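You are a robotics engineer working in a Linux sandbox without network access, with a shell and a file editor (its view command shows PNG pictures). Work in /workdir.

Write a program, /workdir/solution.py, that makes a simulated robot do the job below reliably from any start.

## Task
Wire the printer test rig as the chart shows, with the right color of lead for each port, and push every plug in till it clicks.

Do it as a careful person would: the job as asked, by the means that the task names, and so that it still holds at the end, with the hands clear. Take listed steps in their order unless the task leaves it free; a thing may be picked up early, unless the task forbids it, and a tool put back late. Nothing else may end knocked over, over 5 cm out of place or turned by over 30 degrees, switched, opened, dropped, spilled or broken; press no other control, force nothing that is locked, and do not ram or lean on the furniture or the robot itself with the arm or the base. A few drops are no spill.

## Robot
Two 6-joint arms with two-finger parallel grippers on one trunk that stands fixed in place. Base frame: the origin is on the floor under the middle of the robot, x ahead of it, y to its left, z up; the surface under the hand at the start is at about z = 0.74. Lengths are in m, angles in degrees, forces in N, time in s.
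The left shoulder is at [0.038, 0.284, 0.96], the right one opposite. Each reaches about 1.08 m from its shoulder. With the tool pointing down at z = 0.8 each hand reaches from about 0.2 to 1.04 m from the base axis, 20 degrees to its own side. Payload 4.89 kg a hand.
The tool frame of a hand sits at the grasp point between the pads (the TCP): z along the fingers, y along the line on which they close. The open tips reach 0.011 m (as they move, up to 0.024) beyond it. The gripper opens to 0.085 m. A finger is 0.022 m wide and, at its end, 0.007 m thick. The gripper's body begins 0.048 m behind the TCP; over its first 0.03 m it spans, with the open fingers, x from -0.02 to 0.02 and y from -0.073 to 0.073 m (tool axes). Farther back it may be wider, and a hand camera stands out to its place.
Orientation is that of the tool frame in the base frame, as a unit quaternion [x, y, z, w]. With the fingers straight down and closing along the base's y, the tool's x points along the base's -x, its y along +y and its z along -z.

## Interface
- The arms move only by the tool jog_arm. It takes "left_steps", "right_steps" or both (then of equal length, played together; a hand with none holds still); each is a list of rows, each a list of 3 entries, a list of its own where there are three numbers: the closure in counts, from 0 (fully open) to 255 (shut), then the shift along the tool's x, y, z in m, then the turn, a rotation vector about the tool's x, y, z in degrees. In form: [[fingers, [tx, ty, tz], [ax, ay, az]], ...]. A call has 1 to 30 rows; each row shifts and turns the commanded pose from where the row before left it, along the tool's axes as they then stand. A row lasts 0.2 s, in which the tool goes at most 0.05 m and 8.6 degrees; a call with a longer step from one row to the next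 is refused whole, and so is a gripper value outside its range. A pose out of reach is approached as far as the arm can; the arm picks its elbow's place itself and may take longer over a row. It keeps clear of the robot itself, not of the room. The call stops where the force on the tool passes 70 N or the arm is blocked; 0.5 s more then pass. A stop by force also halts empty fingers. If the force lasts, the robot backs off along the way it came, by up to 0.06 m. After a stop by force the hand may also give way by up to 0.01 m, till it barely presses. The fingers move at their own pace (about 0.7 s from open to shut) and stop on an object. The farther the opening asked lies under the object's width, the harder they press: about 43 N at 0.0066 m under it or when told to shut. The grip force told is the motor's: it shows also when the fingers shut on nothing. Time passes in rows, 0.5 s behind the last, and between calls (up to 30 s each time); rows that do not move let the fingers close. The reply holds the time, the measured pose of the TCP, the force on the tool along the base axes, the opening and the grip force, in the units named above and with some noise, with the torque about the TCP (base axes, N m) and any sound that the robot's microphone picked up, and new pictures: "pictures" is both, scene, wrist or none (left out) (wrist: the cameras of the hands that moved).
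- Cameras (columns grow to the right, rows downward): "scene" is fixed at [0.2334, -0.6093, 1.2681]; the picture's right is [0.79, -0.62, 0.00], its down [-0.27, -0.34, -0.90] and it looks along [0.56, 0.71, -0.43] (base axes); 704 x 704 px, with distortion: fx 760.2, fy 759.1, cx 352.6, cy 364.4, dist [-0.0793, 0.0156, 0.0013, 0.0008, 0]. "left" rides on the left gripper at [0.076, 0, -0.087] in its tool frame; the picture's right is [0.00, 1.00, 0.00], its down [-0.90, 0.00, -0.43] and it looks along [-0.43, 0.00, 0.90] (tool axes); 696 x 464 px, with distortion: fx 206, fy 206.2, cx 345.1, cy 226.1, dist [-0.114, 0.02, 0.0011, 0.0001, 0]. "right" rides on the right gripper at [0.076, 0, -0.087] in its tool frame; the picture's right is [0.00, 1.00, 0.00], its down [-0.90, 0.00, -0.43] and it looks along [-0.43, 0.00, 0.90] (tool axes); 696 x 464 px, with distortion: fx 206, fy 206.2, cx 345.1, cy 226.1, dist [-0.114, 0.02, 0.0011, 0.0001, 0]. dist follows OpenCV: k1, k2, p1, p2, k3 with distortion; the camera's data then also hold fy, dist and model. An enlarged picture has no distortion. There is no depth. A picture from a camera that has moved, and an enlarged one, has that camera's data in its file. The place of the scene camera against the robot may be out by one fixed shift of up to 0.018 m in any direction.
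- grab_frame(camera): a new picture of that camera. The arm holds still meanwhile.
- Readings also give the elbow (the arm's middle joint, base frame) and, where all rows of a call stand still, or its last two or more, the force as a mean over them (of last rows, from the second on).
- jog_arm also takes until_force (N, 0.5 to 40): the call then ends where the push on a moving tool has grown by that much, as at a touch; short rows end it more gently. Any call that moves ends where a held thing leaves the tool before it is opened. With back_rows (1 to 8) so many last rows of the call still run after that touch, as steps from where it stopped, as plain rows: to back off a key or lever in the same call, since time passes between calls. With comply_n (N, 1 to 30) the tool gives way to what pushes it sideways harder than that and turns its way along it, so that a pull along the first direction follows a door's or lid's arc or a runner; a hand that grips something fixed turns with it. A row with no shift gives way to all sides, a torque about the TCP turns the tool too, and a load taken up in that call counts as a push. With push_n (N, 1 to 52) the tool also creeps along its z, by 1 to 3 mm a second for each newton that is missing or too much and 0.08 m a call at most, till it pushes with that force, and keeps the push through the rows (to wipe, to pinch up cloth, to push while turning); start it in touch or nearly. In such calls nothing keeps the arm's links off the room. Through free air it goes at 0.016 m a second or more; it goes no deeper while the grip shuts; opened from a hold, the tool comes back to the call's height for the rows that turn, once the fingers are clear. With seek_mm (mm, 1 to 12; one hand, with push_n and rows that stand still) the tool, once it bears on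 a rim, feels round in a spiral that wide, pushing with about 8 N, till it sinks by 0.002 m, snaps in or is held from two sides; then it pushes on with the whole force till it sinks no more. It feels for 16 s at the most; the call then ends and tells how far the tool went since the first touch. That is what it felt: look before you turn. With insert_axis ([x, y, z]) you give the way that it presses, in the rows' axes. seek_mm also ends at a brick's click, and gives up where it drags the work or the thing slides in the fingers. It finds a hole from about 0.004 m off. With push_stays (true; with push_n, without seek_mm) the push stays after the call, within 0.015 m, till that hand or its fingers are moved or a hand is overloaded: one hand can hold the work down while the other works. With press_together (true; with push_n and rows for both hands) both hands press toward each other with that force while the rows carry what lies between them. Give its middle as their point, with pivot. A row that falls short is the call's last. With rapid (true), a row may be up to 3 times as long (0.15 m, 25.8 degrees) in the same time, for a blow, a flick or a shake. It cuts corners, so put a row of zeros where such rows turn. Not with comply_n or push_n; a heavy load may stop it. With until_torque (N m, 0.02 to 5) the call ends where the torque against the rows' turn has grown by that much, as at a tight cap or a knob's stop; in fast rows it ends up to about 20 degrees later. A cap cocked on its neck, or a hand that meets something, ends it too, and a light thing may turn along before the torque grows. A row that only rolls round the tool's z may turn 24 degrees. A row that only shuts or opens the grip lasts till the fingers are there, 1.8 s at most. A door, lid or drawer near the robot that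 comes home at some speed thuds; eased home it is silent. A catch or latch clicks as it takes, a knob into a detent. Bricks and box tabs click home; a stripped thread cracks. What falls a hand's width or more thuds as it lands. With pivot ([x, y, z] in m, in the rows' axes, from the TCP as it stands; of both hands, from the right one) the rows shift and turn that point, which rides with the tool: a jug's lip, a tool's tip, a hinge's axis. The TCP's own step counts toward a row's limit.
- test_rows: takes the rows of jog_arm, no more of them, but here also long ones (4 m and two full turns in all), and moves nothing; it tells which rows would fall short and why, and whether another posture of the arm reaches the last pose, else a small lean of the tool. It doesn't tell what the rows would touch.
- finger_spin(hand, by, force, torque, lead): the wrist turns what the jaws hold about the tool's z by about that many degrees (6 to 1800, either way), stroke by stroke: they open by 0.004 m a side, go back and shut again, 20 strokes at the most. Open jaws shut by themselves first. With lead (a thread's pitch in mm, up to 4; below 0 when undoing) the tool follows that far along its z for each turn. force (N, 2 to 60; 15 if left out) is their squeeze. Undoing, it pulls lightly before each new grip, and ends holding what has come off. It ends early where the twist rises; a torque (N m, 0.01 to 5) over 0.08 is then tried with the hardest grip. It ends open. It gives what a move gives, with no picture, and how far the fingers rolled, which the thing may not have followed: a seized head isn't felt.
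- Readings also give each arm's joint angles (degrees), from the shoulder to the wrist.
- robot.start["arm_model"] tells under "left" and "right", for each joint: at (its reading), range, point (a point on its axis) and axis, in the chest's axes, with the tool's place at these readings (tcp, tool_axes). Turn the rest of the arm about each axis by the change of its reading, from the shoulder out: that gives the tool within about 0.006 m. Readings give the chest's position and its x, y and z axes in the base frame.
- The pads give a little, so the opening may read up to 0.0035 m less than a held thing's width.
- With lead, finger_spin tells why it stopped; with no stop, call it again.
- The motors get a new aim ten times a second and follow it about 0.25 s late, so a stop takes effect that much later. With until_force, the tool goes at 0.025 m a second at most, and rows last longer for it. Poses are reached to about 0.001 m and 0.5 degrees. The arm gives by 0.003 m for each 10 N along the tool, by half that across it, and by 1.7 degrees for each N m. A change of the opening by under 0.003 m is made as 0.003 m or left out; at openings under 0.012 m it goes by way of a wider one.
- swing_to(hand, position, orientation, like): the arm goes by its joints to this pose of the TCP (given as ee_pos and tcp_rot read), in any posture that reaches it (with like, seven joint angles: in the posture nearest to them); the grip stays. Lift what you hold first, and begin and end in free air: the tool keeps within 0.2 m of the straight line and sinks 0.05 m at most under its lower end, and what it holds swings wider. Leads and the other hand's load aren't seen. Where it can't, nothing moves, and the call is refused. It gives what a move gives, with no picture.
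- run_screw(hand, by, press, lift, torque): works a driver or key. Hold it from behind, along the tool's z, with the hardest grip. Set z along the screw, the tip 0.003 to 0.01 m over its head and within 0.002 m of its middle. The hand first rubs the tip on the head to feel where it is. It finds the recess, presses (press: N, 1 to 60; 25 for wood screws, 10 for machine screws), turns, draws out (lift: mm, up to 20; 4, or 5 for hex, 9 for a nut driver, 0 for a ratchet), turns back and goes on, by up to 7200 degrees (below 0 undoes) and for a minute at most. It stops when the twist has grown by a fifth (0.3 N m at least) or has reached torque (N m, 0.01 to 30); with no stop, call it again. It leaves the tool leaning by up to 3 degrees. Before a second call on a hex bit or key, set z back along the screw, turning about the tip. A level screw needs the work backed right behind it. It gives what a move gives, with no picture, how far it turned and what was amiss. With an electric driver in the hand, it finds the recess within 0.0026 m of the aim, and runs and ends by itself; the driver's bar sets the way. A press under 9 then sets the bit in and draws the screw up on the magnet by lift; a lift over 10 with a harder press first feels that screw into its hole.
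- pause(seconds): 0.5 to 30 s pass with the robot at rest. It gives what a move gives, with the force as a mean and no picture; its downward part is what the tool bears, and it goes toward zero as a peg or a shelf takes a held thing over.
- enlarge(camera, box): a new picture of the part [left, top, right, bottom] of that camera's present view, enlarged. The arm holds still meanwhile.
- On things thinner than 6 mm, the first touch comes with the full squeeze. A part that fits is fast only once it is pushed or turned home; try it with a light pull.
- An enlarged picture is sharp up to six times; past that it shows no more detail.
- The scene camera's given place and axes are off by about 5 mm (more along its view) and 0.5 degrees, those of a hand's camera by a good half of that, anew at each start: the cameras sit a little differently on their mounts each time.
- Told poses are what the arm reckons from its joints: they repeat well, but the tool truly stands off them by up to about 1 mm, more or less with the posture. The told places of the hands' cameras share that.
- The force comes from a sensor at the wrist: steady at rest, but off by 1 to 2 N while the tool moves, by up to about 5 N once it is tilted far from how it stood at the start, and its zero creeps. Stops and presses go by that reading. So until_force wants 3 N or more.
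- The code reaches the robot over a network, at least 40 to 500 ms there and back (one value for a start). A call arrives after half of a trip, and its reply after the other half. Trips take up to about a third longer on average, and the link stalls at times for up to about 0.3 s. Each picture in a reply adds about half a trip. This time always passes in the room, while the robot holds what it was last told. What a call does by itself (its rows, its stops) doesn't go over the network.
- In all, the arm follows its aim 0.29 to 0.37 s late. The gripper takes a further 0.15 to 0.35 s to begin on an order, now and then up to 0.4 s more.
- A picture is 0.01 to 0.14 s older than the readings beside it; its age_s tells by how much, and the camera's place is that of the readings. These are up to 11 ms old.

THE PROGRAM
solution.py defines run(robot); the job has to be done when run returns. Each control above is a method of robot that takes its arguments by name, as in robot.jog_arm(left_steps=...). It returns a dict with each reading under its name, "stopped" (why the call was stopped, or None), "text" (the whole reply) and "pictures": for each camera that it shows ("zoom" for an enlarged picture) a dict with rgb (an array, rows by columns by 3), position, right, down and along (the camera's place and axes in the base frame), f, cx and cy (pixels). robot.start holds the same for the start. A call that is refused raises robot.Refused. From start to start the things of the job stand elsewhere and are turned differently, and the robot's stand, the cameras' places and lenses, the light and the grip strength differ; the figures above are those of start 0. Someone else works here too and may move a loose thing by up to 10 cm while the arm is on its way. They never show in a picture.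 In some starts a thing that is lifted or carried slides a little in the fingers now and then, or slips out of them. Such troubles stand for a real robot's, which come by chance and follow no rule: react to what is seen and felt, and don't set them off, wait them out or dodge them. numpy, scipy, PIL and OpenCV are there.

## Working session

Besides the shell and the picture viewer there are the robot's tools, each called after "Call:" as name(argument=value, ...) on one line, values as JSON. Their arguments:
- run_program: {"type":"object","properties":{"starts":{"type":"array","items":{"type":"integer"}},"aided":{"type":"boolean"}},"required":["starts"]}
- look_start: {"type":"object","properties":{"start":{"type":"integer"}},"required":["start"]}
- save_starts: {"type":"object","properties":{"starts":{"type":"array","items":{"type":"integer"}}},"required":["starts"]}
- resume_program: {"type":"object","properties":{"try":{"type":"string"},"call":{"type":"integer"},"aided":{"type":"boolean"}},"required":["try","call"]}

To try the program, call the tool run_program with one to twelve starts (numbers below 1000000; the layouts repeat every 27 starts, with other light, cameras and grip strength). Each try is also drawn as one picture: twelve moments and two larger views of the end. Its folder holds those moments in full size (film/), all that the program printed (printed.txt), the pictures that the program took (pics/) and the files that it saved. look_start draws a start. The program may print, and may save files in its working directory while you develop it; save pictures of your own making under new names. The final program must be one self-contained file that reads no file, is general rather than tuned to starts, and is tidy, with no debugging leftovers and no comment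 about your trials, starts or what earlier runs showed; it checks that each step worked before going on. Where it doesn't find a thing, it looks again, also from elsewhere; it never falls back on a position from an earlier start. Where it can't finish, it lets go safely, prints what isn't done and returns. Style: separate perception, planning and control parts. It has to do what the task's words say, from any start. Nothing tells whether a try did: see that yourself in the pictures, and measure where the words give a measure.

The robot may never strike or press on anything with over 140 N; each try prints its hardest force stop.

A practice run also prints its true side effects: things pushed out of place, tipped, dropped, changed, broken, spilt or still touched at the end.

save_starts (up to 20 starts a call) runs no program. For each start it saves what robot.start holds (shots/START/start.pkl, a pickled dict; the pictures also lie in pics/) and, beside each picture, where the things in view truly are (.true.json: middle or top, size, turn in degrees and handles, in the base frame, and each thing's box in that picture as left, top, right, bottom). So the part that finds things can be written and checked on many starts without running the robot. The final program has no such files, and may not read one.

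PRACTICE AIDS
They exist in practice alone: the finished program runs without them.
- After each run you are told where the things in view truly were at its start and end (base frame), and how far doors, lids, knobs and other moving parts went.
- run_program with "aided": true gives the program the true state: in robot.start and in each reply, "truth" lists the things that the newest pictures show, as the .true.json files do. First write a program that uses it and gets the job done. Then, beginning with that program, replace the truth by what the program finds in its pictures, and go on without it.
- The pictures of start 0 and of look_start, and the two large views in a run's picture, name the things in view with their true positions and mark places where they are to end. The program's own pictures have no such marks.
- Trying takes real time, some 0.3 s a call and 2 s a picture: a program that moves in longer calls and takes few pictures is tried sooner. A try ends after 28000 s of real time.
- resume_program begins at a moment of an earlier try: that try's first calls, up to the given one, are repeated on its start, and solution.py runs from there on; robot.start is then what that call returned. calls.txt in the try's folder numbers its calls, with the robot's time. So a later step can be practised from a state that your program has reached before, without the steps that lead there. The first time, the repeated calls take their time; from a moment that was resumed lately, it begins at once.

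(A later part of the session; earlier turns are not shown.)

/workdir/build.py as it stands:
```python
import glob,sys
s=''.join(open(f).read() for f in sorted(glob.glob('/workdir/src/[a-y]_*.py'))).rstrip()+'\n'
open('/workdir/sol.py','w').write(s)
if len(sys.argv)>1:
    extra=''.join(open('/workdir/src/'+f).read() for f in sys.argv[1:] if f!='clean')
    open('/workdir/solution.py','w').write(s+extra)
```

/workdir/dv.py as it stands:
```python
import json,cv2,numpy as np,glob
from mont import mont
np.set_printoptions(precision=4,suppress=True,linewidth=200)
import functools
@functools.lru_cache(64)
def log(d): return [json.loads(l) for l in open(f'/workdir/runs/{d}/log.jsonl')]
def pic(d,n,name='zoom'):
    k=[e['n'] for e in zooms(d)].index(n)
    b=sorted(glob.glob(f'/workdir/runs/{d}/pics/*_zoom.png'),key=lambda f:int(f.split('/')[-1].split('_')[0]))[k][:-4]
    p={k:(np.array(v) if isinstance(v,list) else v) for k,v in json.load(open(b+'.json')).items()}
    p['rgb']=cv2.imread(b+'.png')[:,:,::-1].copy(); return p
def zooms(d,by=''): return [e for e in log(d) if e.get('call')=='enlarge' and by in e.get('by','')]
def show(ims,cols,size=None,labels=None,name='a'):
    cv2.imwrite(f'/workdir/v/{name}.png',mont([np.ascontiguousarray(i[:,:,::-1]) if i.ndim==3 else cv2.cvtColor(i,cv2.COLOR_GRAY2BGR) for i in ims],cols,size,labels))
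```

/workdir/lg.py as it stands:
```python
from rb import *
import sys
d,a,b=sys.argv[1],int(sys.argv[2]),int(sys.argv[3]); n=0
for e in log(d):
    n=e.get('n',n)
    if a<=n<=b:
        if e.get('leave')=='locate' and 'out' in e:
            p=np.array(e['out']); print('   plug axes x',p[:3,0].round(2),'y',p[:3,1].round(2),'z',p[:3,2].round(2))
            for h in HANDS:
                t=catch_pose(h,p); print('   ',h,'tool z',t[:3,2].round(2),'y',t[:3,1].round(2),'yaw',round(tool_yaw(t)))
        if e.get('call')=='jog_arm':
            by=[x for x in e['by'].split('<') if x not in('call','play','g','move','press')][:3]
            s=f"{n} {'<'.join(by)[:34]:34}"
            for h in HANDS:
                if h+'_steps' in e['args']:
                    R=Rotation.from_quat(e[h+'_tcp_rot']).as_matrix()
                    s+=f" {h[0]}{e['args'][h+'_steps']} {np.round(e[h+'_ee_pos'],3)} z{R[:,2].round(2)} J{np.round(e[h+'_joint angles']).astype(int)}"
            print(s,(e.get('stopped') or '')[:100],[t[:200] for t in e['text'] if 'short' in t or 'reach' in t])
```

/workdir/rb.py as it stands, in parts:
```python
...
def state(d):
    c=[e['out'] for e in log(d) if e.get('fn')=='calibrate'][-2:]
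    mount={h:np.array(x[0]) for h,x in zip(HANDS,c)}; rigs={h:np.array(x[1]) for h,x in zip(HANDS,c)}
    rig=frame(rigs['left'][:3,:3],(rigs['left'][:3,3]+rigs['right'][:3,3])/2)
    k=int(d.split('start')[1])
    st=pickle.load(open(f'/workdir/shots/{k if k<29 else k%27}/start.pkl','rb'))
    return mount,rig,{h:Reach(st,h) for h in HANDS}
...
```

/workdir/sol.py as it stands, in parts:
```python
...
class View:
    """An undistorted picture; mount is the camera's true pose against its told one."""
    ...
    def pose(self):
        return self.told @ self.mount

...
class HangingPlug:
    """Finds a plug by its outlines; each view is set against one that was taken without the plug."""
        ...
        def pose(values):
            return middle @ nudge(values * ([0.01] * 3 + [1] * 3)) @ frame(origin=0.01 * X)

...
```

View /workdir/v/a.png

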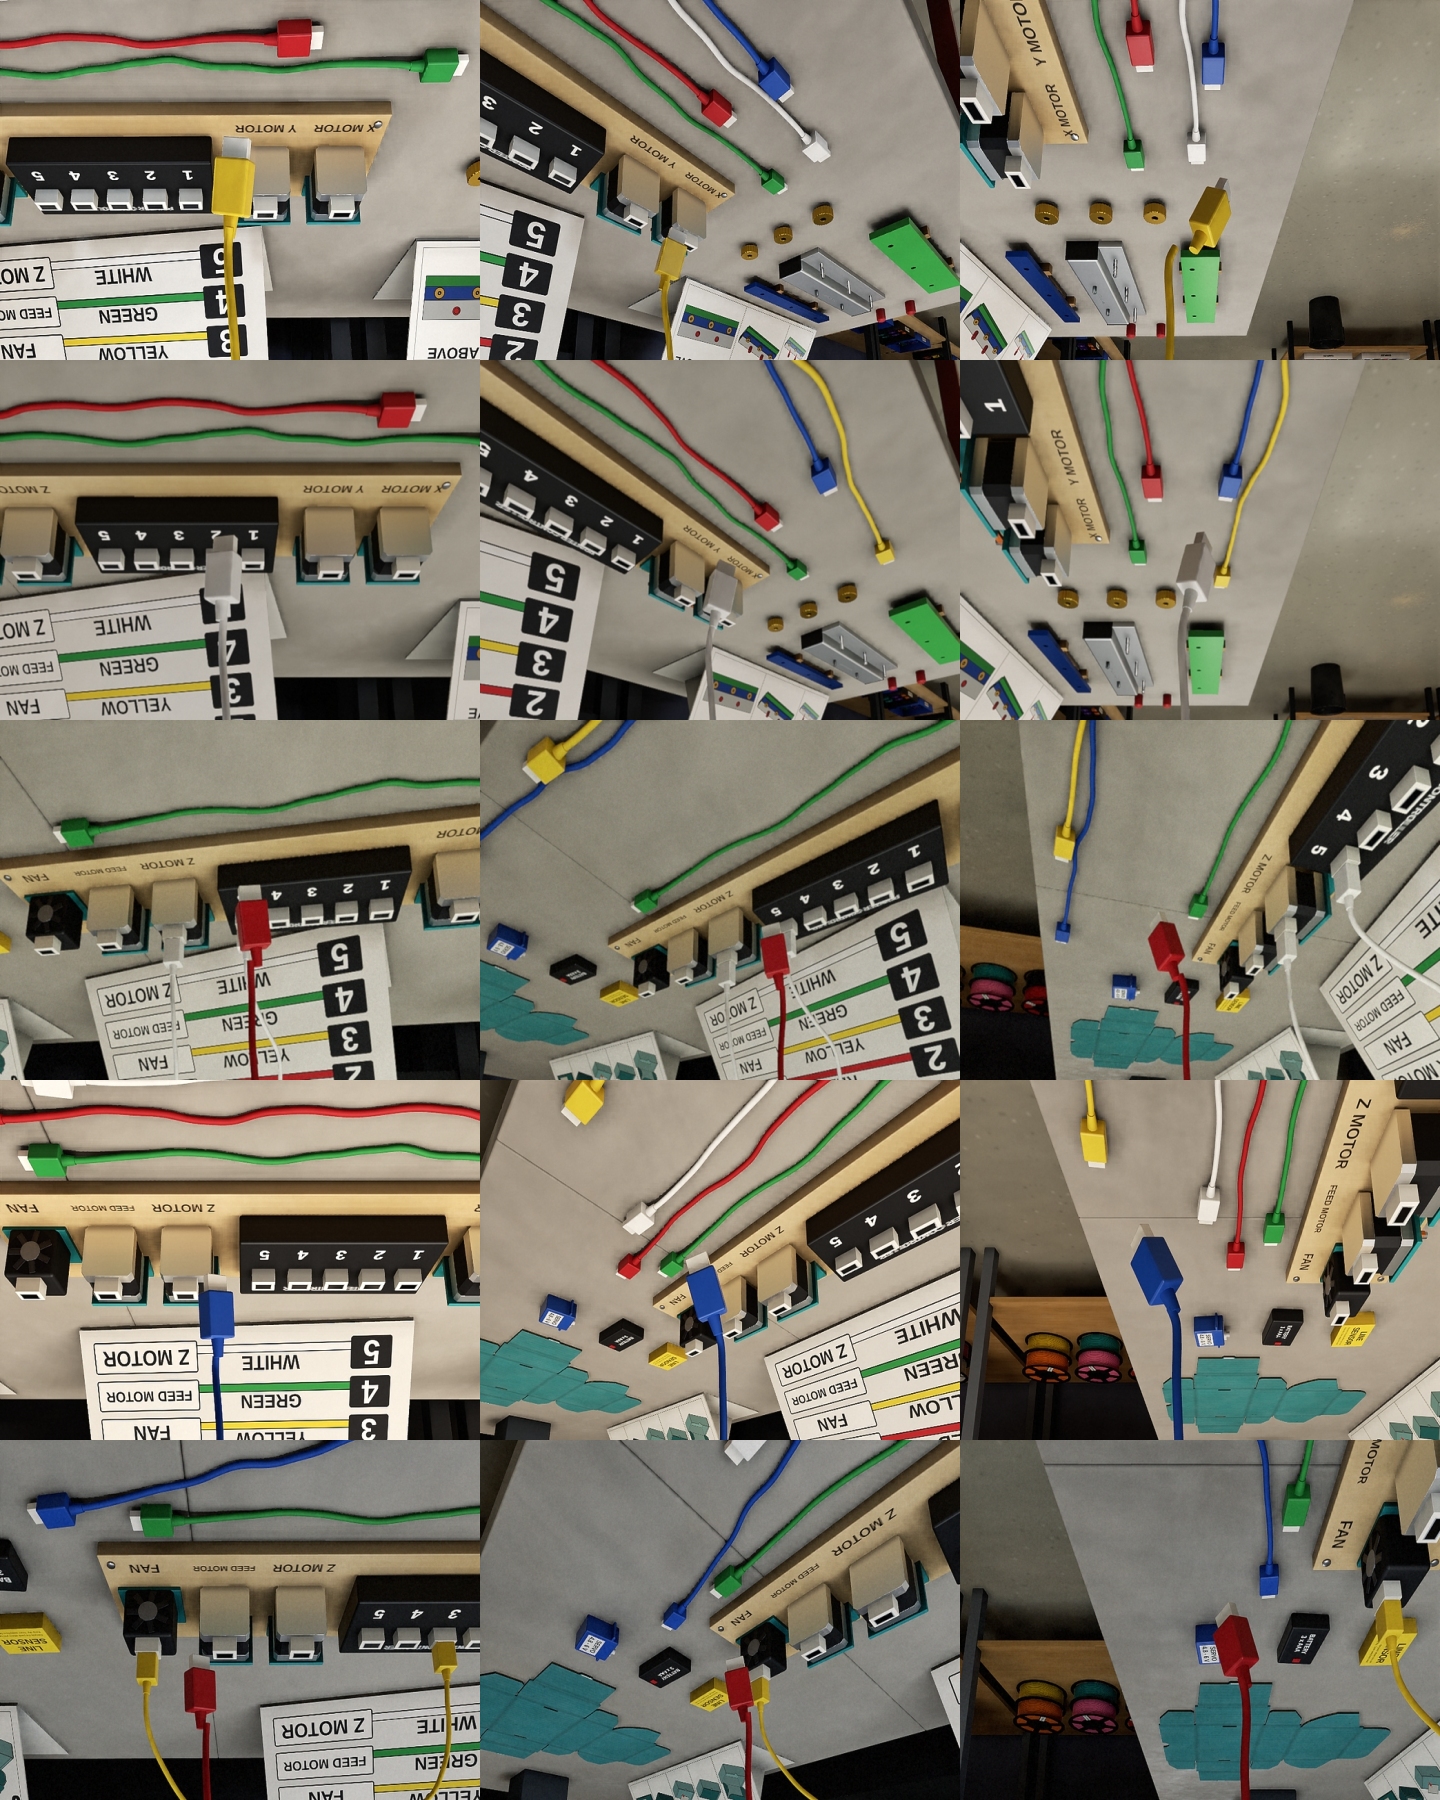

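```bash
cd /workdir && cat rb.py | head -40; cat src/b_view.py | sed -n 1,60p
```

```text
from dv import *
import pickle,importlib,sol
from sol import *
from t5 import paint
def state(d):
    c=[e['out'] for e in log(d) if e.get('fn')=='calibrate'][-2:]
    mount={h:np.array(x[0]) for h,x in zip(HANDS,c)}; rigs={h:np.array(x[1]) for h,x in zip(HANDS,c)}
    rig=frame(rigs['left'][:3,:3],(rigs['left'][:3,3]+rigs['right'][:3,3])/2)
    k=int(d.split('start')[1])
    st=pickle.load(open(f'/workdir/shots/{k if k<29 else k%27}/start.pkl','rb'))
    return mount,rig,{h:Reach(st,h) for h in HANDS}
def close(d,n):
    mount,rig,reach=state(d); e=[e for e in zooms(d) if e['n']==n][0]; h=e['args']['camera']
    r=[x for x in log(d) if x.get('n')==n-1 and 'time' in x][0]
    yaw=tool_yaw(frame(Rotation.from_quat(r[h+'_tcp_rot']).as_matrix()))
    p=pic(d,n); v=View(p,mount[h]); cam=np.array([*p['position'][:2],rig[2,3]+0.228])
    grid=Grid(frame(turn(Z,yaw),cam-0.22*Z),(-0.1,0.11),(-0.13,0.13),0.0006)
    return TableMap([v],grid,rig),v,reach[h]

# ----------------------------------------------------------------------------
# Perception: pictures
# ----------------------------------------------------------------------------

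HUES = {"red": 355, "yellow": 52, "green": 135, "blue": 222}
COLOURS = (*HUES, "white")


def camera_pose(picture):
    return frame(np.stack([picture[k] for k in ("right", "down", "along")], 1), picture["position"])


class Grid:
    """A raster on a plane: rows run along the plane's x, columns along its y."""

    def __init__(self, plane, xs, ys, step):
        self.plane, self.step = plane, step
        self.low = np.array([xs[0], ys[0]])
        self.shape = (int(round((xs[1] - xs[0]) / step)) + 1, int(round((ys[1] - ys[0]) / step)) + 1)

    def points(self, cells):
        flat = np.asarray(cells, float) * self.step + self.low
        return place(self.plane, np.concatenate([flat, np.zeros_like(flat[..., :1])], -1))

    def cells(self, points):
        return (place(inverse(self.plane), points)[..., :2] - self.low) / self.step

    def outline(self):
        return self.points(corners((0, self.shape[0] - 1), (0, self.shape[1] - 1), (0,))[:, :2])

    def fill(self, image, points, value):
        hull = cv2.convexHull(np.round(self.cells(points)[:, ::-1]).astype(np.int32))
        cv2.fillConvexPoly(image, hull, value)


class View:
    """An undistorted picture; mount is the camera's true pose against its told one."""

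    def __init__(self, picture, mount):
        self.rgb = np.ascontiguousarray(picture["rgb"])
        self.lens = np.array([[picture["f"], 0, picture["cx"]], [0, picture["f"], picture["cy"]], [0, 0, 1.0]])
        self.told, self.mount = camera_pose(picture), mount

    @property
    def pose(self):
        return self.told @ self.mount

    def project(self, points, mount=None):
        pose = self.pose if mount is None else self.told @ mount
        rays = place(inverse(pose), points) @ self.lens.T
        return rays[..., :2] / np.maximum(rays[..., 2:], 1e-6)

    def rays(self, pixels):
        pixels = np.asarray(pixels, float)
        rays = np.concatenate([pixels, np.ones_like(pixels[..., :1])], -1) @ np.linalg.inv(self.lens).T
        return rays @ self.pose[:3, :3].T

    def shows(self, points, margin=2):
        pixels = self.project(points)
```

```bash
cd /workdir && python build.py >/dev/null; cat > sw.py <<'E'
from rb import *
import sys
for a in sys.argv[1:]:
    d,n=a.split(':'); n=int(n)
    mount,rig,reach=state(d)
    zs=[z for z in zooms(d,'look_round_point') if z['n']<=n][-6:]
    h=zs[0]['args']['camera']
    vs=[View(pic(d,z['n']),mount[h]) for z in zs]
    hp=HangingPlug(vs[3:][::-1],vs[:3])
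    rays=[]
    for v,o in zip(hp.views,hp.outlines):
        b=cv2.blur(o,(31,31)); y,x=np.unravel_index(np.argmax(b),b.shape)
        m=(b>0.9*b.max()); yy,xx=np.nonzero(m); k=np.hypot(yy-y,xx-x)<60
        r=v.rays([xx[k].mean(),yy[k].mean()]); rays.append((v.pose[:3,3],r/np.linalg.norm(r)))
    A=sum(np.eye(3)-np.outer(r,r) for c,r in rays); b=sum((np.eye(3)-np.outer(r,r))@c for c,r in rays)
    p=np.linalg.solve(A,b)
    print(a,p.round(3),'miss mm',[round(1000*np.linalg.norm(np.cross(p-c,r)),1) for c,r in rays])
E
python sw.py 025_start24:79 025_start24:110 025_start25:79 025_start25:110 025_start25:192 025_start25:223 025_start26:80 025_start26:111 025_start4:227 025_start4:258
```

```text
025_start24:79 [0.691 0.037 0.888] miss mm [np.float64(7.2), np.float64(23.2), np.float64(19.6)]
025_start24:110 [0.558 0.052 0.91 ] miss mm [np.float64(24.3), np.float64(26.7), np.float64(10.4)]
025_start25:79 [0.695 0.04  0.881] miss mm [np.float64(4.1), np.float64(3.5), np.float64(4.7)]
025_start25:110 [0.602 0.099 0.843] miss mm [np.float64(16.8), np.float64(18.7), np.float64(7.9)]
025_start25:192 [ 0.69  -0.031  0.89 ] miss mm [np.float64(6.4), np.float64(19.1), np.float64(15.9)]
025_start25:223 [nan nan nan] miss mm [np.float64(nan), np.float64(nan), np.float64(nan)]
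025_start26:80 [ 0.732 -0.044  0.88 ] miss mm [np.float64(10.8), np.float64(6.7), np.float64(16.8)]
025_start26:111 [ 0.628 -0.073  0.881] miss mm [np.float64(23.1), np.float64(17.8), np.float64(10.5)]
025_start4:227 [ 0.72  -0.058  0.878] miss mm [np.float64(9.5), np.float64(4.7), np.float64(10.8)]
025_start4:258 [ 0.565 -0.055  0.901] miss mm [np.float64(23.4), np.float64(25.2), np.float64(10.0)]
numpy/_core/fromnumeric.py:3860: RuntimeWarning: Mean of empty slice.
  return _methods._mean(a, axis=axis, dtype=dtype,
numpy/_core/_methods.py:136: RuntimeWarning: invalid value encountered in divide
  ret = um.true_divide(
/workdir/sw.py:14: RuntimeWarning: Mean of empty slice.
  r=v.rays([xx[k].mean(),yy[k].mean()]); rays.append((v.pose[:3,3],r/np.linalg.norm(r)))
numpy/_core/_methods.py:144: RuntimeWarning: invalid value encountered in scalar divide
  ret = ret.dtype.type(ret / rcount)
```

```bash
cd /workdir && python - <<'E'
from rb import *
for s in (24,25,26,4):
    d=f'025_start{s}'
    print(d,[z['n'] for z in zooms(d,'look_round_point')][5::6])
E
```

```text
025_start24 [77, 113, 188, 229]
025_start25 [77, 113, 190, 226]
025_start26 [78, 114, 184, 225]
025_start4 [81, 151, 188, 225, 261]
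```

```bash
cd /workdir && python sw.py 025_start24:77 025_start24:113 025_start25:77 025_start25:113 025_start25:190 025_start25:226 025_start26:78 025_start26:114 025_start4:225 025_start4:261 2>&1 | sed 's/np.float64//g'; python lg.py 025_start24 40 80 | cut -c1-220
```

```text
025_start24:77 [0.691 0.037 0.888] miss mm [(7.2), (23.2), (19.6)]
025_start24:113 [0.71  0.051 0.875] miss mm [(0.2), (0.1), (0.2)]
025_start25:77 [0.695 0.04  0.881] miss mm [(4.1), (3.5), (4.7)]
025_start25:113 [0.701 0.052 0.87 ] miss mm [(5.7), (0.9), (5.2)]
025_start25:190 [ 0.69  -0.031  0.89 ] miss mm [(6.4), (19.1), (15.9)]
025_start25:226 [ 0.703 -0.05   0.874] miss mm [(0.7), (0.2), (0.7)]
025_start26:78 [ 0.732 -0.044  0.88 ] miss mm [(10.8), (6.7), (16.8)]
025_start26:114 [ 0.758 -0.049  0.878] miss mm [(0.9), (0.8), (0.0)]
025_start4:225 [ 0.72  -0.058  0.878] miss mm [(9.5), (4.7), (10.8)]
025_start4:261 [ 0.712 -0.047  0.873] miss mm [(0.8), (0.2), (0.7)]
41 travel<close_on<grasp              r6 [ 0.649 -0.235  0.788] z[-0.02 -0.71 -0.71] J[ 20  45   0  89 114 131 -62]  []
42 feel<close_on<grasp                r6 [ 0.648 -0.235  0.767] z[-0.02 -0.71 -0.71] J[ 20  47   0  89 115 131 -61]  []
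43 grip<close_on<grasp                r1 [ 0.648 -0.235  0.767] z[-0.02 -0.71 -0.71] J[ 20  47   0  89 115 131 -61]  []
44 carry<lift<grasp                   r9 [ 0.649 -0.195  0.847] z[-0. -0. -1.] J[  9  29   0  99 128  90 -80]  []
45 carry<wire<attempt                 l29 [0.729 0.062 1.321] z[ 0.82  0.38 -0.43] J[  32   25    0   64  139  139 -147] r29 [0.694 0.044 0.946] z[ 0.12  0.7  -0.71] J[ 15  36   0  90 148  50 -57]  []
46 carry<wire<attempt                 r26 [0.695 0.044 0.949] z[ 0.13  0.69 -0.72] J[ 15  35   0  90 148  51 128]  []
47 feel<wire<attempt                  r25 [0.695 0.046 0.947] z[ 0.13  0.68 -0.72] J[ 15  35   0  89 148  51 128] stopped in row 4 (right hand): the force on the tool changed by as much as was asked; the commanded  []
48 grip<let_hang<wire                 r1 [0.696 0.045 0.949] z[ 0.14  0.68 -0.72] J[ 15  35   0  89 148  52 128]  []
49 carry<let_hang<wire                r10 [ 0.681 -0.033  1.023] z[ 0.12  0.7  -0.71] J[  8  24   0  94 135  48 120]  []
50 travel<stand_by<plan_catch         r14 [ 0.646 -0.48   1.019] z[-0.    0.01 -1.  ] J[-19  13   0  94 107  90 -19]  []
51 feel<hoist<locate                  l19 [0.727 0.061 1.411] z[ 0.82  0.38 -0.42] J[  32   27    0   49  125  140 -147]  []
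52 go_and_rest<look_round_point<locat r13 [ 0.695 -0.039  0.996] z[-0.    0.76 -0.65] J[  6  29   0  90 125  40 -82]  []
56 go_and_rest<look_round_point<locat r6 [ 0.636 -0.015  0.998] z[ 0.54  0.54 -0.64] J[ 17  22   0 113 181  69 -19]  []
60 go_and_rest<look_round_point<locat r6 [0.61  0.044 0.998] z[ 0.77  0.   -0.64] J[ 39  28   0 102 173 119  27]  []
64 carry<locate<plan_catch            l8 [0.726 0.061 1.322] z[ 0.82  0.38 -0.42] J[  32   25    0   65  139  140 -147]  []
66 go_and_rest<look_round_point<locat r1 [0.61  0.045 0.998] z[ 0.77  0.   -0.64] J[ 39  28   0 102 173 118  27]  []
70 go_and_rest<look_round_point<locat r6 [ 0.636 -0.015  0.997] z[ 0.54  0.54 -0.65] J[ 17  22   0 113 181  69 -19]  []
74 go_and_rest<look_round_point<locat r6 [ 0.694 -0.039  0.998] z[-0.    0.77 -0.64] J[  6  29   0  90 125  40 -82]  []
78 travel<stand_by<shake_off          r13 [ 0.643 -0.479  1.021] z[ 0.  0. -1.] J[-19  13   0  94 107  90 -19]  []
79 carry<shake_off<locate             l19 [0.704 0.021 1.071] z[-0.  0. -1.] J[ 22  37   0  51  88  90 -69]  []
```

```bash
cd /workdir && for s in 24 25 26 4; do echo "== $s"; python ev.py 024_start$s; done; python build.py clean; awk 'length>120' solution.py | wc -l; grep -n "#" solution.py | grep -v "^[0-9]*:# ---" | head -40; grep -n "open(\|pickle\|imwrite\|imread\|truth\|import " solution.py; python -m pyflakes solution.py 2>&1 | head; wc solution.py
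```

```text
== 24

#30 WIRE yellow l#33(0.643,0.228,90) c+ r#40(0.648,-0.259,-90) c+ KINK l -80.0 catch#49 KINK r -50.0 catch#86 r+ p+ r+ p+ 
#142 WIRE white l#145(0.692,0.193,90) r#148(0.706,-0.275,-88) pinch#149 l#152(0.692,0.193,90) c+ catch#156 give_over#191 catch#195 !! the hanging plug was missed 
#228 BACK_OUT white 
#229 WIRE white catch#229 r+ p+ r+ p+ 
#284 WIRE blue l#287(0.680,0.112,90) c+ r#294(0.680,-0.376,-92) c+ KINK l 130.0 !! a hand did not get where it was sent 
#304 BACK_OUT blue 
#305 WIRE blue catch#305 !! a hand did not get where it was sent 
#307 BACK_OUT blue 
#308 WIRE blue catch#308 !! a hand did not get where it was sent 
#310 BACK_OUT blue 
#311 WIRE blue catch#311 !! a hand did not get where it was sent 
#313 BACK_OUT blue 
#314 WIRE blue catch#314 !! a hand did not get where it was sent 
#316 BACK_OUT blue put_down#317 put_down#319 put_down#321 
== 25

#30 WIRE white l#33(0.722,0.258,87) c+ r#40(0.705,-0.229,-93) c+ KINK r -50.0 catch#49 KINK l 50.0 catch#86 r- r+ p+ r+ p+ 
#144 WIRE red l#147(0.737,0.161,90) r#150(0.740,-0.308,-90) pinch#151 l#154(0.737,0.161,90) c+ catch#158 give_over#193 catch#197 r+ p+ r+ p+ 
#253 WIRE blue l#256(0.674,0.160,79) r#259(0.616,-0.306,-98) c+ catch#263 KINK r -130.0 !! a hand did not get where it was sent 
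#305 BACK_OUT blue 
#306 WIRE blue catch#306 !! a hand did not get where it was sent 
#308 BACK_OUT blue 
#309 WIRE blue catch#309 !! a hand did not get where it was sent 
#311 BACK_OUT blue 
#312 WIRE blue catch#312 !! a hand did not get where it was sent 
#314 BACK_OUT blue 
#315 WIRE blue catch#315 !! a hand did not get where it was sent 
#317 BACK_OUT blue put_down#318 put_down#320 put_down#322 
#331 WIRE yellow l#334(0.674,0.297,82) c- l#341(0.675,0.297,82) c- !! a hand did not get where it was sent 
#345 BACK_OUT yellow !! a hand did not get where it was sent 
#348 BACK_OUT yellow !! a hand did not get where it was sent 
#351 BACK_OUT yellow !! a hand did not get where it was sent 
== 26

#30 WIRE blue l#33(0.758,0.187,70) c+ r#40(0.745,-0.283,-82) c+ KINK r 80.0 catch#50 KINK r -50.0 catch#87 r+ p+ r+ p+ 
#143 WIRE white l#146(0.695,0.292,87) r#149(0.752,-0.167,-98) pinch#150 l#153(0.694,0.292,87) c+ catch#157 give_over#192 catch#196 r+ p+ r+ p+ 
#252 WIRE yellow l#255(0.727,0.355,85) c+ r#262(0.671,-0.130,-95) c+ KINK r -80.0 catch#271 straighten#299 straighten#334 straighten#369 !! the loose plug would not hang straight 
#376 BACK_OUT yellow 
#377 WIRE yellow catch#377 straighten#405 r+ p+ r+ p+ 
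== 4

#30 WIRE yellow l#33(0.664,0.367,87) c+ r#40(0.650,-0.121,-93) c+ KINK l 80.0 catch#49 KINK l 130.0 !! a hand did not get where it was sent 
#87 BACK_OUT yellow 
#88 WIRE yellow catch#88 !! a hand did not get where it was sent 
#90 BACK_OUT yellow 
#91 WIRE yellow catch#91 !! a hand did not get where it was sent 
#93 BACK_OUT yellow 
#94 WIRE yellow catch#94 !! a hand did not get where it was sent 
#96 BACK_OUT yellow 
#97 WIRE yellow catch#97 !! a hand did not get where it was sent 
#99 BACK_OUT yellow put_down#100 put_down#102 put_down#104 
#113 WIRE red l#118(0.744,0.286,82) r#121(0.688,-0.179,-92) pinch#122 l#125(0.744,0.286,82) c+ catch#129 give_over#164 catch#168 r+ p+ r+ p+ 
#224 WIRE white l#227(0.697,0.446,92) c+ r#234(0.684,-0.036,-93) c+ KINK r -80.0 catch#243 straighten#271 KINK r 50.0 catch#315 r- r+ p+ r+ p+ 
#373 WIRE blue r#377(0.737,0.048,-69) SIDE c+ catch#381 give_over#416 catch#420 
0
15:# Geometry and the shapes of the parts
26:# The rig's frame lies on the table under the middle port, x towards its back.
35:# A plug's frame lies in the middle of its body's front, x towards the tip, z out of a flat side.
94:# Perception: pictures
197:# Perception: the rig
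271:# Perception: the chart
442:# Perception: the leads on the table
589:# Perception: a plug that hangs in the air
673:# Planning
892:# Control: arms and cameras
1041:# Control: looking round
1163:# Control: handling the leads
1478:# Control: the job
9:import cv2
10:import numpy as np
11:from scipy.optimize import least_squares, linear_sum_assignment, minimize
12:from scipy.spatial.transform import Rotation
python3.13: No module named pyflakes
 1637  8852 78184 solution.py
```

```bash
cd /workdir && cat src/a_geom.py src/c_rig.py src/n_scout.py; sed -n 60,110p src/b_view.py
```

```text
"""Wires the printer test rig as its chart shows.

The hand cameras find the rig, read the chart and find the leads. Each lead is
taken by both plugs, one in each hand. Where a plug lies too crowded for that,
the lead is held up by its other end and the plug is taken as it hangs. The
plugs are then pushed into their sockets in turn, each till it clicks.
Lengths are in m, forces in N, angles in degrees; poses are 4 x 4 matrices.
"""
import cv2
import numpy as np
from scipy.optimize import least_squares, linear_sum_assignment, minimize
from scipy.spatial.transform import Rotation

# ----------------------------------------------------------------------------
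# Geometry and the shapes of the parts
# ----------------------------------------------------------------------------

HANDS = ("left", "right")
SIDE = {"left": 1, "right": -1}
OTHER = {"left": "right", "right": "left"}
X, Y, Z = np.eye(3)
TOOL_DOWN = np.diag([-1.0, 1.0, -1.0])
POINTING_DOWN = np.stack([-Z, -Y, -X], 1)
TABLE_HEIGHT = 0.74

# The rig's frame lies on the table under the middle port, x towards its back.
SOCKETS = np.array([[0.0, y, 0.048] for y in (0.064, 0.032, 0.0, -0.032, -0.064)]
                   + [[-0.017, y, 0.066] for y in (0.195, 0.130, -0.130, -0.195, -0.260)])
PORTS, DEVICES = range(5), range(5, 10)
SOCKET_SIZE, SOCKET_HOLE = (0.013, 0.020), (0.0066, 0.0136)
RIG_BLOCKS = ([(-0.059, 0.045, -0.294, 0.229, 0.012), (-0.038, 0.032, -0.084, 0.084, 0.036)]
              + [(-0.030, 0.030, y - 0.022, y + 0.022, 0.054) for y in SOCKETS[5:, 1]]
              + [(x - 0.007, x + 0.007, y - 0.010, y + 0.010, z) for x, y, z in SOCKETS])

# A plug's frame lies in the middle of its body's front, x towards the tip, z out of a flat side.
PLUG_LENGTH, PLUG_WIDTH, PLUG_THICKNESS = 0.024, 0.016, 0.012
TONGUE_LENGTH, TONGUE_WIDTH = 0.009, 0.0125
CORD_WIDTH, CORD_LENGTH = 0.0045, 0.41


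def frame(axes=np.eye(3), origin=(0.0, 0.0, 0.0)):
    pose = np.eye(4)
    pose[:3, :3], pose[:3, 3] = axes, origin
    return pose


def turn(axis, degrees):
    return Rotation.from_rotvec(np.asarray(axis) * degrees, degrees=True).as_matrix()


def turn_vector(axes):
    return Rotation.from_matrix(axes).as_rotvec(degrees=True)


def nudge(values):
    """The pose for a shift and a rotation vector (radians), given as six numbers."""
    return frame(Rotation.from_rotvec(values[3:6]).as_matrix(), values[:3])


def shifted(pose, shift):
    return frame(pose[:3, :3], pose[:3, 3] + shift)


def place(pose, points):
    return np.asarray(points, float) @ pose[:3, :3].T + pose[:3, 3]


def inverse(pose):
    return np.linalg.inv(pose)


def distance(a, b):
    return float(np.linalg.norm(a[:3, 3] - b[:3, 3]))


def heading(pose):
    return float(np.degrees(np.arctan2(pose[1, 0], pose[0, 0])))


def wrapped(degrees):
    return (degrees + 180) % 360 - 180


def corners(xs, ys, zs):
    return np.array([[x, y, z] for x in xs for y in ys for z in zs], float)


def tool_axes(yaw=0.0, tilt=0.0):
    """Fingers down, then tilted forward, then turned about the vertical."""
    return turn(Z, yaw) @ turn(Y, -tilt) @ TOOL_DOWN


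# ----------------------------------------------------------------------------
# Perception: the rig
# ----------------------------------------------------------------------------

def socket_scores(view, grid):
    """For each cell, how much it looks like the middle of an empty socket's top."""
    half = (np.array(SOCKET_SIZE) / 2 / grid.step).astype(int) - 1
    along_x, along_y = (ramp(np.abs(np.arange(-n, n + 1)) * grid.step, hole / 2 + 0.0005, hole / 2 - 0.0005)
                        for n, hole in zip(half, SOCKET_HOLE))
    pattern = (1 - np.outer(along_x, along_y)).astype(np.float32)
    image, seen = view.rectify(grid)
    scores = cv2.matchTemplate(grey(image), pattern, cv2.TM_CCOEFF_NORMED)
    scores = np.pad(np.nan_to_num(scores), [(n, n) for n in half])
    return scores * cv2.erode(seen.astype(np.uint8), np.ones(pattern.shape, np.uint8))


def find_rig(views):
    """The rig's rough pose, by a vote of all that looks like a socket; None if it isn't in view."""
    pool, votes = 4, {}
    for height in set(SOCKETS[:, 2]):
        grid = Grid(frame(origin=Z * (TABLE_HEIGHT + height)), (0.5, 1.15), (-0.6, 0.6), 0.0008)
        scores = np.max([socket_scores(view, grid) for view in views], 0)
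        scores = cv2.dilate(ramp(scores, 0.5, 0.8).astype(np.float32), disc(11))
        votes[height] = cv2.blur(scores, (7, 7))[::pool, ::pool]
    best = (0.0, None)
    for yaw in np.arange(-20, 20.1, 1.0):
        total = 0
        for (x, y, _), height in zip(SOCKETS @ turn(Z, yaw).T, SOCKETS[:, 2]):
            shift = np.array([[1, 0, -y / grid.step / pool], [0, 1, -x / grid.step / pool]])
            total = total + cv2.warpAffine(votes[height], shift, votes[height].shape[::-1])
        score, cell = peak(total)
        if score > best[0]:
            best = (score, frame(turn(Z, yaw), [*grid.points(cell * pool)[:2], TABLE_HEIGHT]))
    return best[1] if best[0] > 6.0 else None


def sight_sockets(view, rig, reach):
    """The empty sockets that a view shows near where they should be, as (view, index, pixel)."""
    sights = []
    for index, socket in enumerate(SOCKETS):
        top = rig @ frame(origin=socket)
        if view.shows([top[:3, 3]]):
            span = [(-size / 2 - reach, size / 2 + reach) for size in SOCKET_SIZE]
            grid = Grid(top, *span, 0.00025)
            score, cell = peak(socket_scores(view, grid))
            if score > 0.75:
                sights.append((view, index, view.project(grid.points(cell))))
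    return sights


def calibrate(views, rig):
    """Fits the camera's mount and the rig's pose to one hand's views: (mount, rig), or None."""
    def unpack(values):
        return nudge(values), rig @ frame(turn(Z, np.degrees(values[9])), values[6:9])

    def misses(values):
        mount, pose = unpack(values)
        points = place(pose, SOCKETS)
        errors = [(view.project(points[index], mount) - pixel) / view.lens[0, 0]
                  * np.linalg.norm(points[index] - view.told[:3, 3]) / 0.0002 for view, index, pixel in sights]
        return np.concatenate(errors + [values[:3] / 0.003, values[3:6] / 0.006, values[8:9] / 0.002])

    values = np.zeros(10)
    for reach in (0.010, 0.003):
        sights = [sight for view in views for sight in sight_sockets(view, unpack(values)[1], reach)]
        if len(sights) < 12:
            return None
        fit = least_squares(misses, values, loss="soft_l1", x_scale=0.001)
        values = fit.x
        for view in views:
            view.mount = unpack(values)[0]
    return unpack(values) if np.median(np.abs(fit.fun)) < 2.5 else None


# ----------------------------------------------------------------------------
# Control: looking round
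# ----------------------------------------------------------------------------

class Scout:
    """Carries the cameras to where they see the rig, the chart and the leads."""

    def __init__(self, arms):
        self.arms, self.eyes = arms, Eyes(arms)
        self.rig, self.rig_by_hand = None, {}

    def go_and_rest(self, goals):
        self.arms.move(goals)
        self.arms.rest()

    def locate_rig(self):
        for x, y in ((0.76, 0.2), (0.66, 0.3), (0.84, 0.15)):
            self.go_and_rest({hand: frame(tool_axes(), (x, y * SIDE[hand], 1.02)) for hand in HANDS})
            views = {hand: self.eyes.look(hand, corners((x - 0.14, x + 0.22), y * SIDE[hand] + np.array([-0.25, 0.25]),
                                                        [TABLE_HEIGHT])) for hand in HANDS}
            rig = find_rig(views.values())
            if rig is not None:
                return rig, views
        raise Trouble("the rig was not found")

    def view_sockets(self, rig, yaw, tilt):
        """A view by each hand of its half of the rig."""
        middle = {"left": 0.115, "right": -0.165}
        self.go_and_rest({hand: self.eyes.pose_to_see(hand, place(rig, (-0.01, y, 0.055)),
                                                      rig[:3, :3] @ tool_axes(yaw, tilt), 0.21)
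                          for hand, y in middle.items()})
        return {hand: self.eyes.look(hand, place(rig, corners((-0.06, 0.015), (y - 0.135, y + 0.135), (0.012, 0.066))))
                for hand, y in middle.items()}

    def measure_rig(self):
        """Measures rig and camera mounts from several sides, and returns the rig's printed labels."""
        rig, first = self.locate_rig()
        views = [first]
        for stances in (((35, 15), (0, 35), (-35, 15), (0, 10)), ((20, 25), (-20, 25), (0, 15))):
            views += [self.view_sockets(rig, yaw, tilt) for yaw, tilt in stances]
            fits = {hand: calibrate([pair[hand] for pair in views], rig) for hand in HANDS}
            if all(fits.values()):
                break
        else:
            raise Trouble("the sockets could not be measured")
        for hand, (mount, pose) in fits.items():
            self.eyes.mount[hand], self.rig_by_hand[hand] = mount, pose
        self.rig = frame(fits["left"][1][:3, :3], np.mean([pose[:3, 3] for _, pose in fits.values()], 0))
        hands = ["left" if y >= 0 else "right" for y in SOCKETS[:, 1]]
        return [read_label(views[-1][hand], self.rig_by_hand[hand], socket) for socket, hand in enumerate(hands)]

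    def look_up_chart(self, labels):
        for back, aside in ((0.1, 0.0), (0.1, 0.12), (0.1, -0.12), (0.2, 0.0)):
            self.go_and_rest({hand: self.rig @ frame(tool_axes(0, 60), (-back, aside + 0.14 * SIDE[hand], 0.30))
                              for hand in HANDS})
            span = [[x, aside + y, z] for x, z in ((0.05, 0.0), (0.2, 0.27)) for y in (-0.3, 0.3)]
            for hand in HANDS:
                wide = self.eyes.look(hand, place(self.rig, span))
                boxes = name_boxes(wide)
                chart = boxes and (read_chart(self.eyes.look(hand, chart_extent(wide, boxes)), labels)
                                   or read_chart(wide, labels))
                if chart:
                    return chart
        raise Trouble("the chart could not be read")

    def survey(self, back=0.11, aside=0.0):
        """A map of the table in front of the rig."""
        middle = aside - 0.02
        self.go_and_rest({hand: self.rig @ frame(tool_axes(), (-back, middle + 0.2 * SIDE[hand], 0.28))
                          for hand in HANDS})
        xs = (-back - 0.2, -back + 0.08)
        views = [self.eyes.look(hand, place(self.rig, corners(xs, middle + SIDE[hand] * np.array(ys), [0])))
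                 for hand in HANDS for ys in ((-0.03, 0.27), (0.24, 0.52))]
        return TableMap(views, Grid(shifted(self.rig, 0.006 * Z), xs, (middle - 0.52, middle + 0.52), 0.001), self.rig)

    def look_down(self, hand, spot):
        """A map of the surroundings of a plug's pose, from straight above."""
        yaw = yaw_over(spot)
        camera = np.array([*place(spot, -X * 0.015)[:2], self.rig[2, 3] + 0.228])
        camera[0] = min(camera[0], self.rig[0, 3] - 0.12)
        self.arms.closure[hand] = AJAR
        self.arms.travel(hand, frame(tool_axes(yaw), camera - tool_axes(yaw) @ self.eyes.seat[hand][:3, 3]))
        self.arms.rest()
        grid = Grid(frame(turn(Z, yaw), camera - 0.22 * Z), (-0.1, 0.11), (-0.13, 0.13), 0.0006)
        return TableMap([self.eyes.look(hand, grid.outline())], grid, self.rig)

    def look_closely(self, hand, colour, expected):
        """Finds a plug at or near where it is expected: a map of its surroundings, and its pose."""
        spots = [expected @ frame(origin=X * ahead) for ahead in (0, -0.1, 0.09)]
        for _ in range(4):
            spot = spots.pop(0)
            table = self.look_down(hand, spot)
            plug = min(table.plugs[colour], key=lambda plug: distance(plug, spot), default=None)
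            if plug is not None and distance(plug, spot) < 0.045:
                return table, plug
            spots = spots if plug is None else [plug, *spots]
            if not spots:
                break
        raise Trouble(f"the {colour} plug is not where it was")

    def look_round_point(self, hand, point, yaws):
        """Views of a point in the air from several sides."""
        views = []
        for yaw in yaws:
            self.go_and_rest({hand: self.eyes.pose_to_see(hand, point, tool_axes(-yaw * SIDE[hand], 50), 0.23)})
            self.arms.rest()
            views.append(self.eyes.look(hand, point + corners(*[(-0.055, 0.055)] * 3)))
        return views

    def empty_sockets(self):
        """The sockets that are seen to be empty, from above and clear of the cords."""
        empty = set()
        for aside in (0.04, -0.04):
            middle = {hand: 0.15 * SIDE[hand] - 0.03 + aside for hand in HANDS}
            self.go_and_rest({hand: self.rig @ frame(tool_axes(), (-0.06, y, 0.28)) for hand, y in middle.items()})
            for hand, y in middle.items():
                rig = self.rig_by_hand[hand]
                view = self.eyes.look(hand, place(rig, corners((-0.04, 0.02), (y - 0.15, y + 0.15), (0.04, 0.07))))
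                empty |= {socket for _, socket, _ in sight_sockets(view, rig, 0.003)}
        return empty

        pixels = self.project(points)
        return bool(np.all(pixels > margin) and np.all(pixels < np.array(self.rgb.shape[1::-1]) - margin))

    def rectify(self, grid):
        """The picture as it lies on the grid's plane, and where it covers the grid."""
        local = inverse(self.pose) @ grid.plane
        warp = self.lens @ np.stack([local[:3, 1] * grid.step, local[:3, 0] * grid.step,
                                     place(local, [*grid.low, 0.0])], 1)
        flags = cv2.INTER_LINEAR | cv2.WARP_INVERSE_MAP
        image = cv2.warpPerspective(self.rgb, warp, grid.shape[::-1], flags=flags, borderMode=cv2.BORDER_REPLICATE)
        seen = cv2.warpPerspective(np.full(self.rgb.shape[:2], 255, np.uint8), warp, grid.shape[::-1], flags=flags)
        return image, seen == 255


def grey(rgb):
    return cv2.cvtColor(rgb, cv2.COLOR_RGB2GRAY).astype(np.float32)


def disc(size):
    size = int(round(size)) | 1
    return cv2.getStructuringElement(cv2.MORPH_ELLIPSE, (size, size))


def ramp(values, low, high):
    return np.clip((values - low) / (high - low), 0, 1)


def tints(balanced):
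    """How well each pixel of a white-balanced image fits each hue, from 0 to 1."""
    hue, saturation, value = cv2.split(cv2.cvtColor(balanced.astype(np.float32), cv2.COLOR_RGB2HSV))
    vivid = ramp(saturation, 0.2, 0.4) * ramp(value, 0.1, 0.2)
    return {name: vivid * ramp(np.abs(wrapped(hue - middle)), 30, 18) for name, middle in HUES.items()}


def peak(scores):
    """The highest score and its (row, column), to a fraction of a cell."""
    spot = np.array(np.unravel_index(np.argmax(scores), scores.shape))
    fine = spot.astype(float)
    for axis, step in enumerate(np.eye(2, dtype=int)):
        if 0 < spot[axis] < scores.shape[axis] - 1:
            a, b, c = (float(scores[tuple(spot + k * step)]) for k in (-1, 0, 1))
            fine[axis] += 0.5 * (a - c) / min(a - 2 * b + c, -1e-9)
    return float(scores[tuple(spot)]), fine
```

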